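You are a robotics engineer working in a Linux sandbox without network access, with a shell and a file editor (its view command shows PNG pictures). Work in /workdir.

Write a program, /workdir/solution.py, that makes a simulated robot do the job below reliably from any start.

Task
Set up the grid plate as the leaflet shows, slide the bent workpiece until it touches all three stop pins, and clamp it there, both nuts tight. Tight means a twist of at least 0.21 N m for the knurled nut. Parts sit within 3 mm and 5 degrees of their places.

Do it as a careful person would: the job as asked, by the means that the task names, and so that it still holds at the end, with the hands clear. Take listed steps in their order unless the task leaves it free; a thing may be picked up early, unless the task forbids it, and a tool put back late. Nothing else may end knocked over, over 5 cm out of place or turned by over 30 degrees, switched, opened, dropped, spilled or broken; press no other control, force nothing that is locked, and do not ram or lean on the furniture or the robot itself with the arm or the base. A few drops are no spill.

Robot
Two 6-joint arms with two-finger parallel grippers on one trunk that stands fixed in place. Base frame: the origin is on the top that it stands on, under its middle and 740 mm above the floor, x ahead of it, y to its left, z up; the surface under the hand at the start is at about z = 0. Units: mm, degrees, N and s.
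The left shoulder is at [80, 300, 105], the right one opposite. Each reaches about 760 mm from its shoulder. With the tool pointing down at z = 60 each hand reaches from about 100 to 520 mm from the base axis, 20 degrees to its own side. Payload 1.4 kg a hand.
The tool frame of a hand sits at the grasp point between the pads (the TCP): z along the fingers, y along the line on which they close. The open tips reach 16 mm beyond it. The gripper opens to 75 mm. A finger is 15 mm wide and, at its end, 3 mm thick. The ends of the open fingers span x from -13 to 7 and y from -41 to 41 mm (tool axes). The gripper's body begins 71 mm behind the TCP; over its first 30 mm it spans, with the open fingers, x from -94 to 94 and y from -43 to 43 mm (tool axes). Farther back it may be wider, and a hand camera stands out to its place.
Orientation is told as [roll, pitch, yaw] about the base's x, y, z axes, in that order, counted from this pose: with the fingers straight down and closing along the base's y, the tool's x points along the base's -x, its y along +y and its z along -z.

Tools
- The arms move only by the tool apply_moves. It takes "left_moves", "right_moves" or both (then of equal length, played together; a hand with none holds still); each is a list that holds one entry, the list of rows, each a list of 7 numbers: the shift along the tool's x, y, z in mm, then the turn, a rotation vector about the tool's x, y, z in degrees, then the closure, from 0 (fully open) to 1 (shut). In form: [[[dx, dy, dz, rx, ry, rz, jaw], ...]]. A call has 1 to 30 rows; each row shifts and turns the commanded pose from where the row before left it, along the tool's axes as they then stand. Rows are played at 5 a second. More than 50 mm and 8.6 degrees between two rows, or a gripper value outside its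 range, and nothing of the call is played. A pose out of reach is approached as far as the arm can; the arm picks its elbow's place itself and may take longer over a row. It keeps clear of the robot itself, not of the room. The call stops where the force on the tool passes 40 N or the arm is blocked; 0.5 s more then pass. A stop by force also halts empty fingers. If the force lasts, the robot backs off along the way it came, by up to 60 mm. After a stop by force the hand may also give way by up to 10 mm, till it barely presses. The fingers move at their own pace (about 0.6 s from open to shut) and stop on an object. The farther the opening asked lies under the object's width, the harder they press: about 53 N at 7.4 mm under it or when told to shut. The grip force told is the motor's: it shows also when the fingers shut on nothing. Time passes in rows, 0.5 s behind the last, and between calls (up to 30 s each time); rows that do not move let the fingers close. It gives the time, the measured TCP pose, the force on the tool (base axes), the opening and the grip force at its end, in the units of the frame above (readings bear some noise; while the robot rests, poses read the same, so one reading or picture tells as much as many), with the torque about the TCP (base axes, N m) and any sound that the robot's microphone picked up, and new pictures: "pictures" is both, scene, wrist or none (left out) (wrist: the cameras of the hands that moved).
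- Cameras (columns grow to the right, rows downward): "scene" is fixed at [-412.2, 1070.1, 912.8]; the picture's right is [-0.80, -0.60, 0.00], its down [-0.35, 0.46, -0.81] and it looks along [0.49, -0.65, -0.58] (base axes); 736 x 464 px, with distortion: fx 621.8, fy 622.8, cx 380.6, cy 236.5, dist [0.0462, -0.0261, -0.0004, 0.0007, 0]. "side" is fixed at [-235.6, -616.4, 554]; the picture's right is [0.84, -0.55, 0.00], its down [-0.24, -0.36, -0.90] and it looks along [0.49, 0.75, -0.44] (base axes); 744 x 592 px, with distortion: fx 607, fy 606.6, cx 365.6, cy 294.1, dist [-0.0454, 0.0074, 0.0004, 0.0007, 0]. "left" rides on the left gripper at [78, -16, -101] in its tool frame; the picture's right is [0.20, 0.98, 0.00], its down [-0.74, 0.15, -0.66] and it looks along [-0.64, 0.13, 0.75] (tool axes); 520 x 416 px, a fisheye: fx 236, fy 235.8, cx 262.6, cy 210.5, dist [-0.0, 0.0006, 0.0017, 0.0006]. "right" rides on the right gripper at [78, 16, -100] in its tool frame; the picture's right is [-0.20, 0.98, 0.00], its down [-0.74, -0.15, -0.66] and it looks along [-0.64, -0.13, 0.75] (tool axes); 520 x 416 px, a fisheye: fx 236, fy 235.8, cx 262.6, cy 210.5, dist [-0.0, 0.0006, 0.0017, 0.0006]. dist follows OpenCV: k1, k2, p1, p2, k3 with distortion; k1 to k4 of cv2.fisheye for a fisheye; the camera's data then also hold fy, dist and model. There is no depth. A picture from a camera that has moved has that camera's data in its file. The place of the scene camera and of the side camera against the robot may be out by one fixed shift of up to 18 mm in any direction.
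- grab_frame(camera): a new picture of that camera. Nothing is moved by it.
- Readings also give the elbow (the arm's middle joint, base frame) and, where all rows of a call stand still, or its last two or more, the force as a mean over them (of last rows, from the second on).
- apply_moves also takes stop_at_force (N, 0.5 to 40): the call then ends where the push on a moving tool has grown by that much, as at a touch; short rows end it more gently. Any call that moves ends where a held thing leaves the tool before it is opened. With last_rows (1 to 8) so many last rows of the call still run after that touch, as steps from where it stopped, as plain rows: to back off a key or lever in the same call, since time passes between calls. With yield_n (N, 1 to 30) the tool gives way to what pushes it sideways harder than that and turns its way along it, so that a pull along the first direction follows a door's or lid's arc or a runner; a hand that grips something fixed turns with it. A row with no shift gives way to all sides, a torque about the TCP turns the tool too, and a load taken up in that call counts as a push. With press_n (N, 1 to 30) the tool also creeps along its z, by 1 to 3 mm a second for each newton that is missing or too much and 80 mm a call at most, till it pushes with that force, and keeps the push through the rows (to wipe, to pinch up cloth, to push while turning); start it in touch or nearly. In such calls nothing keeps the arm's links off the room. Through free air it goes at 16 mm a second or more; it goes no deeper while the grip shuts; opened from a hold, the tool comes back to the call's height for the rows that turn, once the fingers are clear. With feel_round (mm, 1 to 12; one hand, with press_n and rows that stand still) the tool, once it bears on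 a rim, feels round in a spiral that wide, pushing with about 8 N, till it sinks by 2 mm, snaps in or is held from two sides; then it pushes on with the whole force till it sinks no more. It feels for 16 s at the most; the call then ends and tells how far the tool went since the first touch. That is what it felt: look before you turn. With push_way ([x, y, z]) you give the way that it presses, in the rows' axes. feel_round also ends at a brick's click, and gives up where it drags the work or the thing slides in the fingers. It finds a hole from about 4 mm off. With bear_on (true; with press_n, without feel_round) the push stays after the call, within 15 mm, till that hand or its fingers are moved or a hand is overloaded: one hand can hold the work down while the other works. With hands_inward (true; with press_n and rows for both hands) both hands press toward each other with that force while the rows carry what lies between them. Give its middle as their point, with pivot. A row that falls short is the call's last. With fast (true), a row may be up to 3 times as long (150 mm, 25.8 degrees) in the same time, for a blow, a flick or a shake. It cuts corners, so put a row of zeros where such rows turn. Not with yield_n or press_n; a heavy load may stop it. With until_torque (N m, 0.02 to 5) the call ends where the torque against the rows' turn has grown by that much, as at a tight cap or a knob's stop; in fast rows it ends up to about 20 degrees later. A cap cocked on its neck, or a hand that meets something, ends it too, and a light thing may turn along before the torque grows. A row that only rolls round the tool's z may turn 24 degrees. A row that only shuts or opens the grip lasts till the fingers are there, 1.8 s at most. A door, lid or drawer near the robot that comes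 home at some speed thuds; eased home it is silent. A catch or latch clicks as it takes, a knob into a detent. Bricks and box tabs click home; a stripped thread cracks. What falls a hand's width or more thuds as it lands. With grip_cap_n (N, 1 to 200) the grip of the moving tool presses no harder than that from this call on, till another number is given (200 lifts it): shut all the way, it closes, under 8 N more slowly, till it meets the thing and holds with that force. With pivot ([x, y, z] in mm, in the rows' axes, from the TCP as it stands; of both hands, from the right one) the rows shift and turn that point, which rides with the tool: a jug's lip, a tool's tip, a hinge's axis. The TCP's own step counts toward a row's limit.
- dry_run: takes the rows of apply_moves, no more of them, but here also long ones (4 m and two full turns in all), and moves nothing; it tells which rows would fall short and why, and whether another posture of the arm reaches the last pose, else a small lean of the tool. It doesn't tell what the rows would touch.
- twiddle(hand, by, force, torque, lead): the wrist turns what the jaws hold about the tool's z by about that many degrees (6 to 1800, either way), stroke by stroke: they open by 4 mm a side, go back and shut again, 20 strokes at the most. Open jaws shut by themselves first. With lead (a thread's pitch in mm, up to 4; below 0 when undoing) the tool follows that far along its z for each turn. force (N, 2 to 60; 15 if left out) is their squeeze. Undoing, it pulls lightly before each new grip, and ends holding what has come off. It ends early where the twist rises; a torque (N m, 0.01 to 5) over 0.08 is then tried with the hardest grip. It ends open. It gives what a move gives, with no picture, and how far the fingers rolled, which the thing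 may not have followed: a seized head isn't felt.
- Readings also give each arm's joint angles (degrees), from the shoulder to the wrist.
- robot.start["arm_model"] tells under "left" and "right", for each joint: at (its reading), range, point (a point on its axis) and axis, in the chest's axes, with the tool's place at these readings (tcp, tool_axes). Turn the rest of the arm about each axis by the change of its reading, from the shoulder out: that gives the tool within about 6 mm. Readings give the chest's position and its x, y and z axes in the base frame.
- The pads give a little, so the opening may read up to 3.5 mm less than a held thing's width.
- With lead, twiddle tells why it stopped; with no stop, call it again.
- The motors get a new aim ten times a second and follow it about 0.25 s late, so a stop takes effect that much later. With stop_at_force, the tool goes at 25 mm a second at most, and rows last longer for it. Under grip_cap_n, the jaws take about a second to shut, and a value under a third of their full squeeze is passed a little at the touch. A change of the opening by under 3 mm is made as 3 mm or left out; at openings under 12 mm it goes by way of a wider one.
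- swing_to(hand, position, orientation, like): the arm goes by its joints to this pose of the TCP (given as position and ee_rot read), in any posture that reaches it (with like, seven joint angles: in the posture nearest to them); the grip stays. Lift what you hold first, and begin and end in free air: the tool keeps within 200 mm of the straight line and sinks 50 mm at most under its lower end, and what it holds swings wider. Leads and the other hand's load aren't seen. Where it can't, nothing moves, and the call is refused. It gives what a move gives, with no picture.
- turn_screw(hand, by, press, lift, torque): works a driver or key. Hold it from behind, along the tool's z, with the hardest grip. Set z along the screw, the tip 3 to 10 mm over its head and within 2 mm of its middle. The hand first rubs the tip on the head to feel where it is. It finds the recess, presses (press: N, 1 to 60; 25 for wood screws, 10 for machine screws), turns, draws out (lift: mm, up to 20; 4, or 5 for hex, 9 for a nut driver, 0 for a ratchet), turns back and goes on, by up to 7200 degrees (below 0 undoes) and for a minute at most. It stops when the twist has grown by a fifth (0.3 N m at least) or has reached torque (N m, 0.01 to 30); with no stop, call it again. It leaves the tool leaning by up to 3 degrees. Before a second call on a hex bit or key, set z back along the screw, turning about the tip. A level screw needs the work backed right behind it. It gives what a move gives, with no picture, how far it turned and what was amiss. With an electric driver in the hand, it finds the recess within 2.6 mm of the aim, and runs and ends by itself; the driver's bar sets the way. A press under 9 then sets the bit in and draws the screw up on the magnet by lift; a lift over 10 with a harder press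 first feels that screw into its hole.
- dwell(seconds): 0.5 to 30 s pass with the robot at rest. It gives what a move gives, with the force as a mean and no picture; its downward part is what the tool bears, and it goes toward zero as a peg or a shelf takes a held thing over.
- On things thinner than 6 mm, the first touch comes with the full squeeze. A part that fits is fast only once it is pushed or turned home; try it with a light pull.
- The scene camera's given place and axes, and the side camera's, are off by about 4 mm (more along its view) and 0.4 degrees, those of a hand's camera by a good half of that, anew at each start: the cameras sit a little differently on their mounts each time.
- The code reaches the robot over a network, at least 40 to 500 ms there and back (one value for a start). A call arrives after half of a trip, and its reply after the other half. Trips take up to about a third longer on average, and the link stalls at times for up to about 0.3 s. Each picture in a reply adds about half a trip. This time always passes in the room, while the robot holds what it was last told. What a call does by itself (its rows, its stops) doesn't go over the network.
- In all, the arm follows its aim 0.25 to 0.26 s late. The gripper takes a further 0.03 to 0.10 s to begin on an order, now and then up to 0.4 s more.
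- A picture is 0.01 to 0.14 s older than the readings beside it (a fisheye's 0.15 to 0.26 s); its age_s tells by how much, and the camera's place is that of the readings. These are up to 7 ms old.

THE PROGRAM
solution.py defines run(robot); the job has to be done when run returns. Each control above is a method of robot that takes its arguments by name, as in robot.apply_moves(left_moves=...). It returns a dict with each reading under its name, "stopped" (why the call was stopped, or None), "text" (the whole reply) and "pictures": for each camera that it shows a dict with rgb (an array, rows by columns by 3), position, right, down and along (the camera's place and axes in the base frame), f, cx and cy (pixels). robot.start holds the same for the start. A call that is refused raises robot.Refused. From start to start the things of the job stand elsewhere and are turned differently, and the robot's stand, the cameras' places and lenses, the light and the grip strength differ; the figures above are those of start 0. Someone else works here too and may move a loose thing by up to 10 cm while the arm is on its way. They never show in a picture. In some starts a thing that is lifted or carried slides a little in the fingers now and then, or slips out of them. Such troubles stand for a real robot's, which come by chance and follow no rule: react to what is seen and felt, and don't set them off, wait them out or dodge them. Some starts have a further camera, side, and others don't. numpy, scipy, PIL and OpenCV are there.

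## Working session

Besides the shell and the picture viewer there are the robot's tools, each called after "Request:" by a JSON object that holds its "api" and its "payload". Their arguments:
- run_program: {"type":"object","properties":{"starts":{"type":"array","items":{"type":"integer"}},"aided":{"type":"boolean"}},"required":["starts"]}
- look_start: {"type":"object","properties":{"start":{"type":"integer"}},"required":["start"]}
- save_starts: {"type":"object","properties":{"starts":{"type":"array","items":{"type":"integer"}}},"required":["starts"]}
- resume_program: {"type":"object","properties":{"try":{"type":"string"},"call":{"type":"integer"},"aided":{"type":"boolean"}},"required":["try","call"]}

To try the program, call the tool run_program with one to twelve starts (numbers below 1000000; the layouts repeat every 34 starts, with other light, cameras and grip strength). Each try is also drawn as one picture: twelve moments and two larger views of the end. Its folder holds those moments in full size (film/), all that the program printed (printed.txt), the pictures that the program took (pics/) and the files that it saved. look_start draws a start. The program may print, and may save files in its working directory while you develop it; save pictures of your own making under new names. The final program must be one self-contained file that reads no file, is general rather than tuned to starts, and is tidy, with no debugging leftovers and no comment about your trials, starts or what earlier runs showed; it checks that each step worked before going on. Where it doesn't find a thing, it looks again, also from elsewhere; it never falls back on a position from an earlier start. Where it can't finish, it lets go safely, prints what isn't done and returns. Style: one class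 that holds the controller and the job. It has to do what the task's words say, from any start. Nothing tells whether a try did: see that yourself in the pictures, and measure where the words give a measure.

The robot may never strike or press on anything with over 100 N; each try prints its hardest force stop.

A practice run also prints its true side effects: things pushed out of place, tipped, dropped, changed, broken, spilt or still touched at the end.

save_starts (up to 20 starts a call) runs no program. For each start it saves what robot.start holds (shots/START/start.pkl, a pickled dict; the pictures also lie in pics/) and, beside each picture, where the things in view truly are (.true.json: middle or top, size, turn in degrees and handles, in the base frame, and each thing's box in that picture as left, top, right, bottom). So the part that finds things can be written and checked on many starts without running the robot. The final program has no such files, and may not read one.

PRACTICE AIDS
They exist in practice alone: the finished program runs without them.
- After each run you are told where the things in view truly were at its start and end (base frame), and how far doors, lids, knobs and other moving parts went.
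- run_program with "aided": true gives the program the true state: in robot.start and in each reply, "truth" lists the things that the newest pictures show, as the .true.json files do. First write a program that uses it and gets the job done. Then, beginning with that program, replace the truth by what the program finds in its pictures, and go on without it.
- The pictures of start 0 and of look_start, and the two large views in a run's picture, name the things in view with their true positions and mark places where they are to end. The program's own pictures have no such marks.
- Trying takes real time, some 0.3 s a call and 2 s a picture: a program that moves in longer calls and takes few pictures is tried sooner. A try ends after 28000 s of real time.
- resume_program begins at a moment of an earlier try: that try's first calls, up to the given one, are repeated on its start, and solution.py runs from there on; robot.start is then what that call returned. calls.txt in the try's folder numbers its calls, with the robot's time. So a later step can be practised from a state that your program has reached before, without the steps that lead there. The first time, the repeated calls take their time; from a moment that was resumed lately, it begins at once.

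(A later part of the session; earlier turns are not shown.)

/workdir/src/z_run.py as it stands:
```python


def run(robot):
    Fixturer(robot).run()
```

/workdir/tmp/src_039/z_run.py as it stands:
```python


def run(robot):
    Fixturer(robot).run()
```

Request:
{"api": "run_program", "payload": {"starts": [42,48,51,56]}}

```text
start 42: the program ran to its end; ended at 1470 s after 617 calls; force stops 0; side effects: none; picture: runs/040_start42/film.png
truly, at the start (base frame, mm): rest pad middle [440.0, 343.0, 15.0], turned 91.0 degrees; rest pad middle [192.0, 370.0, 15.0], turned 116.0 degrees; rest pad middle [434.0, 92.0, 15.0], turned 129.0 degrees; stop pin middle [410.0, 401.0, 28.0], turned -159.0 degrees; stop pin middle [235.0, 475.0, 28.0], turned -22.0 degrees; stop pin middle [136.0, 206.0, 28.0], turned -15.0 degrees; bent steel workpiece middle [472.0, -234.0, 17.0], turned -27.0 degrees; spacer sleeve middle [441.0, -76.0, 9.0], turned -119.0 degrees; clamp strap middle [282.0, -217.0, 5.0], turned 109.0 degrees; spacer sleeve middle [147.0, -232.0, 9.0], turned 5.0 degrees; clamp strap middle [366.0, -357.0, 5.0], turned 127.0 degrees; knurled nut middle [139.0, 153.0, 9.0], turned 16.0 degrees; knurled nut middle [270.0, -117.0, 9.0], turned 60.0 degrees; leaflet middle [605.0, 88.0, 133.0], turned -79.0 degrees; parts bin middle [640.0, -420.0, 63.0], turned -87.0 degrees; rubber mallet middle [680.0, 520.0, 29.0], turned -82.0 degrees
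truly, at the end (base frame, mm): rest pad middle [310.0, 120.0, 23.0], turned 46.0 degrees; rest pad middle [310.0, 40.0, 23.0], turned 117.0 degrees; rest pad middle [270.0, 80.0, 23.0], turned 83.0 degrees; stop pin middle [351.0, 40.0, 36.0], turned 153.0 degrees; stop pin middle [310.0, 161.0, 36.0], turned -124.0 degrees; stop pin middle [351.0, 120.0, 36.0], turned -79.0 degrees; bent steel workpiece middle [298.0, 83.0, 54.0], turned -90.0 degrees; spacer sleeve middle [230.0, 120.0, 31.0], turned -65.0 degrees; clamp strap middle [247.0, 40.0, 44.0], turned -90.0 degrees; spacer sleeve middle [231.0, 40.0, 31.0], turned 128.0 degrees; clamp strap middle [247.0, 120.0, 44.0], turned -90.0 degrees; knurled nut middle [230.0, 40.0, 58.0], turned 156.0 degrees; knurled nut middle [230.0, 120.0, 58.0], turned -69.0 degrees
The workpiece is clamped against its three pins and both nuts are tight.

start 48: the program ran to its end; ended at 1528 s after 639 calls; force stops 0; side effects: none; picture: runs/040_start48/film.png
truly, at the start (base frame, mm): rest pad middle [342.0, 268.0, 15.0], turned 105.0 degrees; rest pad middle [142.0, 244.0, 15.0], turned -147.0 degrees; rest pad middle [198.0, 249.0, 15.0], turned 160.0 degrees; stop pin middle [150.0, 415.0, 28.0], turned -127.0 degrees; stop pin middle [465.0, 63.0, 28.0], turned 110.0 degrees; stop pin middle [431.0, 231.0, 28.0], turned -20.0 degrees; bent steel workpiece middle [306.0, -329.0, 17.0], turned -88.0 degrees; spacer sleeve middle [161.0, -214.0, 9.0], turned -43.0 degrees; clamp strap middle [383.0, -160.0, 5.0], turned -131.0 degrees; spacer sleeve middle [145.0, 95.0, 9.0], turned 35.0 degrees; clamp strap middle [137.0, -10.0, 5.0], turned 131.0 degrees; knurled nut middle [167.0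, -296.0, 9.0], turned 67.0 degrees; knurled nut middle [301.0, -131.0, 9.0], turned 61.0 degrees; parts bin middle [640.0, -420.0, 63.0], turned -87.0 degrees; leaflet middle [620.0, 97.0, 133.0], turned -81.0 degrees; rubber mallet middle [680.0, 520.0, 29.0], turned -82.0 degrees
truly, at the end (base frame, mm): rest pad middle [270.0, 80.0, 23.0], turned 150.0 degrees; rest pad middle [310.0, 120.0, 23.0], turned -176.0 degrees; rest pad middle [310.0, 40.0, 23.0], turned -155.0 degrees; stop pin middle [351.0, 120.0, 36.0], turned 82.0 degrees; stop pin middle [310.0, 161.0, 36.0], turned 79.0 degrees; stop pin middle [350.0, 40.0, 36.0], turned -64.0 degrees; bent steel workpiece middle [298.0, 83.0, 54.0], turned -90.0 degrees; spacer sleeve middle [230.0, 119.0, 31.0], turned 167.0 degrees; clamp strap middle [246.0, 39.0, 44.0], turned -90.0 degrees; spacer sleeve middle [229.0, 40.0, 31.0], turned 92.0 degrees; clamp strap middle [247.0, 120.0, 44.0], turned -90.0 degrees; knurled nut middle [230.0, 120.0, 58.0], turned 38.0 degrees; knurled nut middle [230.0, 40.0, 58.0], turned -40.0 degrees
The workpiece is clamped against its three pins and both nuts are tight.

start 51: the program ran to its end; ended at 1314 s after 587 calls; force stops 0; side effects: none; picture: runs/040_start51/film.png
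truly, at the start (base frame, mm): rest pad middle [226.0, 222.0, 15.0], turned 56.0 degrees; rest pad middle [128.0, -52.0, 15.0], turned -34.0 degrees; rest pad middle [481.0, 56.0, 15.0], turned 170.0 degrees; stop pin middle [349.0, 172.0, 28.0], turned -70.0 degrees; stop pin middle [166.0, 330.0, 28.0], turned -4.0 degrees; stop pin middle [162.0, 175.0, 28.0], turned 18.0 degrees; bent steel workpiece middle [423.0, -427.0, 17.0], turned -58.0 degrees; spacer sleeve middle [346.0, -270.0, 9.0], turned 106.0 degrees; clamp strap middle [269.0, -356.0, 5.0], turned 31.0 degrees; spacer sleeve middle [450.0, -283.0, 9.0], turned 133.0 degrees; clamp strap middle [118.0, -391.0, 5.0], turned -11.0 degrees; knurled nut middle [230.0, -444.0, 9.0], turned 75.0 degrees; knurled nut middle [494.0, -85.0, 9.0], turned -156.0 degrees; rubber mallet middle [680.0, 420.0, 29.0], turned -82.0 degrees; parts bin middle [640.0, -520.0, 63.0], turned -87.0 degrees; leaflet middle [643.0, 7.0, 133.0], turned -89.0 degrees
truly, at the end (base frame, mm): rest pad middle [310.0, -60.0, 23.0], turned -34.0 degrees; rest pad middle [310.0, 20.0, 23.0], turned -5.0 degrees; rest pad middle [270.0, -20.0, 23.0], turned 140.0 degrees; stop pin middle [350.0, -60.0, 36.0], turned -84.0 degrees; stop pin middle [350.0, 20.0, 36.0], turned -169.0 degrees; stop pin middle [310.0, 60.0, 36.0], turned -56.0 degrees; bent steel workpiece middle [298.0, -18.0, 54.0], turned -90.0 degrees; spacer sleeve middle [231.0, 20.0, 31.0], turned -147.0 degrees; clamp strap middle [247.0, -61.0, 44.0], turned -90.0 degrees; spacer sleeve middle [230.0, -59.0, 31.0], turned 134.0 degrees; clamp strap middle [247.0, 19.0, 44.0], turned -92.0 degrees; knurled nut middle [230.0, 20.0, 58.0], turned -7.0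 degrees
The workpiece is clamped against its three pins and both nuts are tight.

start 56: the program ran to its end; ended at 1539 s after 671 calls; force stops 0; side effects: none; picture: runs/040_start56/film.png
truly, at the start (base frame, mm): rest pad middle [148.0, 246.0, 15.0], turned 1.0 degrees; rest pad middle [149.0, 336.0, 15.0], turned 45.0 degrees; rest pad middle [438.0, 7.0, 15.0], turned -152.0 degrees; stop pin middle [338.0, 240.0, 28.0], turned -118.0 degrees; stop pin middle [222.0, 330.0, 28.0], turned 142.0 degrees; stop pin middle [159.0, 128.0, 28.0], turned -130.0 degrees; bent steel workpiece middle [512.0, -350.0, 17.0], turned -148.0 degrees; spacer sleeve middle [397.0, -453.0, 9.0], turned 107.0 degrees; clamp strap middle [47.0, -438.0, 5.0], turned -30.0 degrees; spacer sleeve middle [443.0, -106.0, 9.0], turned 107.0 degrees; clamp strap middle [138.0, -445.0, 5.0], turned 177.0 degrees; knurled nut middle [258.0, -312.0, 9.0], turned -69.0 degrees; knurled nut middle [48.0, -153.0, 9.0], turned -80.0 degrees; rubber mallet middle [630.0, 370.0, 29.0], turned -82.0 degrees; leaflet middle [580.0, -44.0, 133.0], turned -91.0 degrees; parts bin middle [590.0, -570.0, 63.0], turned -87.0 degrees
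truly, at the end (base frame, mm): rest pad middle [260.0, -110.0, 23.0], turned 77.0 degrees; rest pad middle [260.0, -30.0, 23.0], turned -168.0 degrees; stop pin middle [301.0, -30.0, 36.0], turned -147.0 degrees; stop pin middle [300.0, -110.0, 36.0], turned -108.0 degrees; stop pin middle [260.0, 10.0, 36.0], turned -129.0 degrees; bent steel workpiece middle [248.0, -68.0, 54.0], turned -90.0 degrees; spacer sleeve middle [180.0, -110.0, 31.0], turned 13.0 degrees; clamp strap middle [197.0, -29.0, 44.0], turned -90.0 degrees; spacer sleeve middle [179.0, -30.0, 31.0], turned 136.0 degrees; clamp strap middle [197.0, -111.0, 44.0], turned -90.0 degrees; knurled nut middle [180.0, -30.0, 58.0], turned 41.0 degrees; knurled nut middle [180.0, -110.0, 58.0], turned -173.0 degrees; parts bin middle [590.0, -570.0, 63.0], turned -87.0 degrees
The workpiece is clamped against its three pins and both nuts are tight.
```

```bash
cd /workdir; for s in 42 48 51 56; do echo "--- $s"; awk '/TEST DROP/{p=1} /=== inst/{if(p)print; p=0} p' runs/040_start$s/log.txt | grep -E "TEST|recognise|identify|FAILED|PINCH|ASIDE|=== |grasp" | sed 's/  */ /g' | cut -c1-140 | head -24; grep gaps runs/040_start$s/log.txt; done
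```

```text
--- 42
597s #298 TEST DROP sleeve [297.5 121.5 67. ]
610s #302 recognise [56] sleeve 0.55 [454.5 309.9 9.4] t90 y90 | sleeve 0.50 [292.7 112.6 46.5] t0 y0 | sleeve 0.19 [269.1 160.6 31.4] t90 y
615s #304 identify [57] 0.4cpu
615s #304 recognise [57] 0.4cpu
615s #304 INSPECT FAILED sleeve 0.55 [454.5 309.9 9.4] t90 y90
620s #306 identify [58] sleeve 0.83 [292.4 118.1 46.5] t0 y0 | sleeve 0.63 [292.3 118.4 47.5] t90 y115 0.4cpu
642s #312 grasp True w 17.2 [-1.9 0. 22.9]
660s #323 === installed sleeve C1
744s #358 TEST DROP strap [273.1 96.8 72. ]
762s #364 recognise [69] strap 0.66 [271.3 94.2 42.9] t180 y-90 0.3cpu
768s #366 identify [70] strap 0.89 [284.4 94.1 43.1] t0 y-90 | strap 0.79 [280.4 94. 43.6] t179 y-90 0.8cpu
775s #368 identify [70, 71] strap 0.90 [284.4 94.1 43.1] t0 y-90 | strap 0.71 [282. 94.1 43.9] t2 y89 0.9cpu
790s #374 grasp True w 21.0 [ 2.1 -0. 19.1]
806s #385 === installed strap C1
907s #424 TEST DROP nut [290.8 83.7 72. ]
914s #428 recognise [82] 0.1cpu
924s #431 recognise [82, 83] 0.3cpu
936s #434 identify [84] nut 0.81 [ 266. -115. 11.] t0 y-0 | nut 0.60 [ 261.4 -115.6 14.7] t90 y-13 0.3cpu
956s #442 grasp True w 28.1 [ 0.7 -0. 22. ]
972s #451 === installed nut C1
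561s #285 gaps 53 [-0.87, -1.12, -0.89]
1039s #489 gaps 94 [-1.13, -0.98, -0.57]
1464s #616 gaps 101 [-1.06, -0.99, -0.51]
--- 48
512s #254 TEST DROP sleeve [295.5 45.6 67. ]
519s #258 recognise [53] nut 0.39 [259.6 279.9 14.7] t90 y75 0.4cpu
524s #260 identify [54] 0.8cpu
524s #260 recognise [54] 0.7cpu
524s #260 INSPECT FAILED nut 0.39 [259.6 279.9 14.7] t90 y75
530s #262 recognise [53, 55] nut 0.43 [259.6 279.9 14.7] t90 y75 0.8cpu
536s #264 identify [56] 0.7cpu
536s #264 recognise [56] 0.8cpu
536s #264 INSPECT FAILED nut 0.43 [259.6 279.9 14.7] t90 y75
547s #267 identify [57] sleeve 0.80 [ 159. -213.2 8.5] t0 y-0 | sleeve 0.60 [ 159.3 -212.9 9.5] t90 y63 0.3cpu
560s #274 grasp True w 17.8 [-2.2 0. 19.6]
584s #285 === installed sleeve C1
723s #334 TEST DROP strap [274.2 36. 72. ]
742s #340 recognise [74] strap 0.86 [290.5 27.7 42.9] t0 y-90 0.3cpu
745s #342 identify [75] strap 0.88 [290.3 26.6 43.1] t0 y-91 | strap 0.80 [286.7 26.8 43.7] t179 y-91 0.6cpu
751s #344 identify [75, 76] strap 0.89 [290.3 26.6 43.1] t0 y-91 | strap 0.69 [290.2 26.7 42.9] t180 y89 1.0cpu
774s #351 grasp True w 21.2 [ 4.1 0. 18.5]
794s #364 === installed strap C1
862s #397 TEST DROP nut [289.6 73.7 72. ]
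870s #401 recognise [86] 0.1cpu
879s #403 recognise [86, 87] 0.2cpu
888s #406 identify [88] nut 0.81 [ 165.7 -296.9 11. ] t0 y0 | nut 0.63 [ 169.3 -295. 14.7] t90 y31 0.4cpu
903s #420 grasp True w 28.6 [-0.4 0. 24.1]
924s #433 === installed nut C1
481s #241 gaps 50 [-0.9, -0.98, -0.78]
1091s #493 gaps 112 [-0.99, -0.68, -0.46]
1523s #638 gaps 119 [-0.86, -0.58, -0.18]
--- 51
531s #254 TEST DROP sleeve [293.6 -31. 67. ]
538s #258 recognise [57] sleeve 0.76 [289. -32.6 46.5] t0 y0 | nut 0.38 [321.3 180. 14.7] t90 y75 | sleeve 0.34 [350.8 177.7 9.5] t90 y15 | 
542s #260 identify [58] sleeve 0.85 [289.4 -31.3 46.5] t0 y0 | sleeve 0.66 [289.1 -31.7 47.5] t90 y-157 0.4cpu
563s #265 grasp True w 17.5 [ 2. 0. 22.5]
584s #278 === installed sleeve C1
675s #332 TEST DROP strap [278. 21.3 72. ]
688s #337 recognise [69] strap 0.54 [278. 21.9 41.9] t180 y-90 0.6cpu
692s #339 identify [70] strap 0.90 [289.6 23.7 43.4] t1 y-93 | strap 0.84 [287.3 23.9 43.9] t2 y86 0.7cpu
698s #341 identify [70, 71] strap 0.87 [289.6 23.7 43.4] t1 y-93 | strap 0.73 [287.3 23.9 43.9] t2 y86 0.8cpu
719s #347 grasp True w 21.1 [ 2.5 0. 19.5]
735s #359 === installed strap C1
819s #404 TEST DROP nut [285.3 -19.7 72. ]
826s #408 recognise [82] sleeve 0.51 [277.8 -12.3 46.5] t90 y30 | nut 0.43 [352. 185.5 14.7] t90 y90 | nut 0.34 [285.5 176.9 14.7] t90 y75 |
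830s #410 identify [83] nut 0.85 [283.7 -14.6 48. ] t0 y0 | nut 0.59 [279.9 -15. 51.7] t90 y-168 0.6cpu
850s #418 grasp True w 28.4 [ 0.5 -0. 23.2]
865s #428 === installed nut C1
505s #242 gaps 54 [-0.29, -0.78, -0.6]
906s #448 gaps 91 [-0.26, -0.6, -0.47]
1304s #585 gaps 98 [-0.4, -0.67, -0.39]
--- 56
567s #273 TEST DROP sleeve [244.5 -68.1 67. ]
575s #277 recognise [69] 0.4cpu
577s #279 recognise [69, 70] 0.6cpu
582s #281 identify [71] sleeve 0.86 [ 441. -107.3 8.6] t0 y-0 | sleeve 0.65 [ 440.3 -107.7 9.5] t90 y-114 0.3cpu
593s #287 grasp True w 17.5 [-2.7 -0. 21.3]
611s #299 === installed sleeve C1
935s #417 TEST DROP strap [218.7 -51.2 72. ]
945s #421 recognise [115] strap 0.56 [216.9 -48.3 41.9] t180 y-90 0.3cpu
949s #423 identify [116] strap 0.91 [227.5 -50.3 43.1] t0 y-89 | strap 0.78 [223.1 -50.3 42.6] t179 y-90 0.5cpu
968s #429 grasp True w 21.1 [ 3.2 -0. 19.5]
982s #442 === installed strap C1
1048s #479 TEST DROP nut [246.2 -68.3 72. ]
1054s #483 recognise [127] sleeve 0.40 [ 220.3 -138.3 31.4] t90 y105 0.5cpu
1059s #485 identify [128] 1.6cpu
1059s #485 recognise [128] nut 0.63 [238.4 -75. 52.7] t90 y-165 | sleeve 0.50 [190.3 -61.3 31.4] t90 y30 | sleeve 0.40 [ 189.1 -133.3 31.4] 
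1062s #487 identify [129] nut 0.81 [241.7 -65.7 49. ] t0 y0 | nut 0.69 [241. -68.1 52.7] t90 y-112 0.6cpu
1072s #493 grasp True w 28.7 [-0.6 -0. 23.1]
1087s #503 === installed nut C1
538s #259 gaps 66 [-0.12, -1.22, -0.64]
1129s #539 gaps 137 [-0.07, -1.16, -0.62]
1529s #669 gaps 144 [-0.24, -0.84, -0.27]
```

View /workdir/runs/040_start51/film.png

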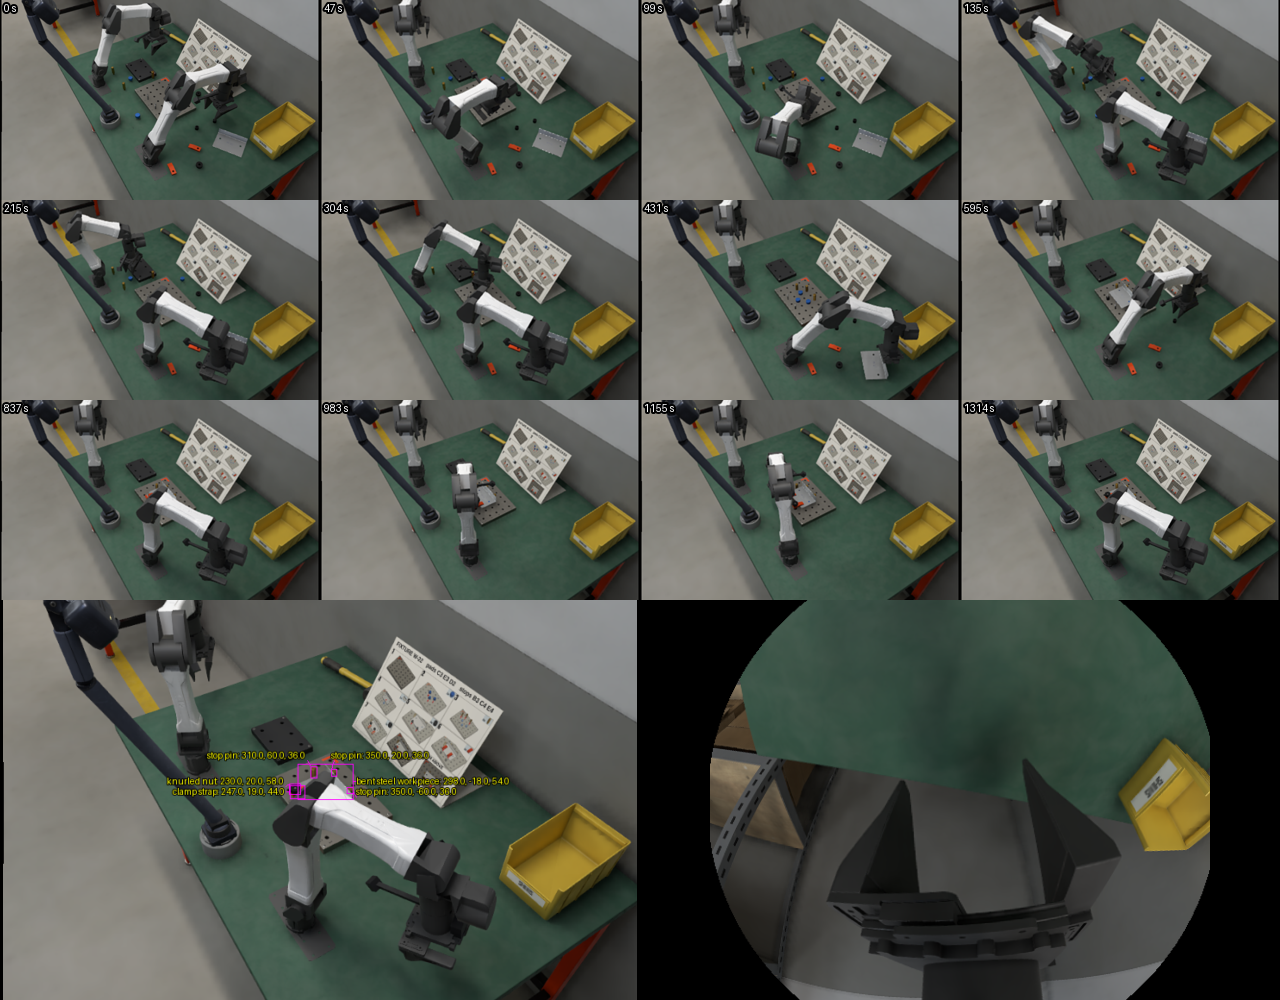

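```bash
cd /workdir && ls && wc -l src/*.py && cat build.py
```

```text
build.py
dev_drop.py
dev_edit.py
dev_log.py
dev_off.py
dev_run.py
dev_undo.py
dev_util.py
exp1.py
exp10.py
exp11.py
exp12.py
exp13.py
exp14.py
exp2.py
exp3.py
exp4.py
exp5.py
exp6.py
exp7.py
exp8.py
exp9.py
exp9_data.py
exp_base.py
exp_cal.py
kin.py
lg.sh
lint.py
mk_resume.py
pics
runs
shots
show.py
show2.py
solution.py
src
st.sh
start0
t_all.py
t_all2.py
t_body.py
t_cal.py
t_chk.py
t_close.py
t_close2.py
t_col.py
t_dim.py
t_drag.py
t_edge.py
t_fing.py
t_fing2.py
t_flip.py
t_flip2.py
t_flip3.py
t_flip4.py
t_gap.py
t_geo.py
t_grip.py
t_held.py
t_holes.py
t_id.py
t_insp.py
t_lag.py
t_lag2.py
t_lay.py
t_leaf.py
t_lock.py
t_map.py
t_maps.py
t_model.py
t_model2.py
t_model3.py
t_model4.py
t_model5.py
t_motor.py
t_near.py
t_near2.py
t_near3.py
t_plan.py
t_plates.py
t_pnp.py
t_prof.py
t_rack.py
t_recal.py
t_recal2.py
t_rob.py
t_rough.py
t_route.py
t_self.py
t_self2.py
t_self3.py
t_self4.py
t_shape.py
t_shape2.py
t_steps.py
t_survey.py
t_track.py
t_why.py
t_wp.py
t_wp2.py
tmp
   189 src/a_geo.py
   251 src/b_see.py
   306 src/b_tparts.py
   135 src/b_umap.py
    11 src/b_vjob.py
   135 src/c_arm.py
   111 src/d_cal.py
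   159 src/e_plan.py
   129 src/f_find.py
   170 src/f_grasp.py
   305 src/g_act.py
   231 src/h_job.py
     4 src/z_run.py
  2136 total
import glob,sys
src=''.join(open(f).read() for f in sorted(glob.glob('/workdir/src/[a-y]_*.py')))
tail=''.join(open(f).read() for f in sys.argv[1:]) if sys.argv[1:] else open('/workdir/src/z_run.py').read()
open('/workdir/solution.py','w').write(src+tail)
compile(src+tail,'solution.py','exec'); print(len((src+tail).splitlines()),'lines')
```

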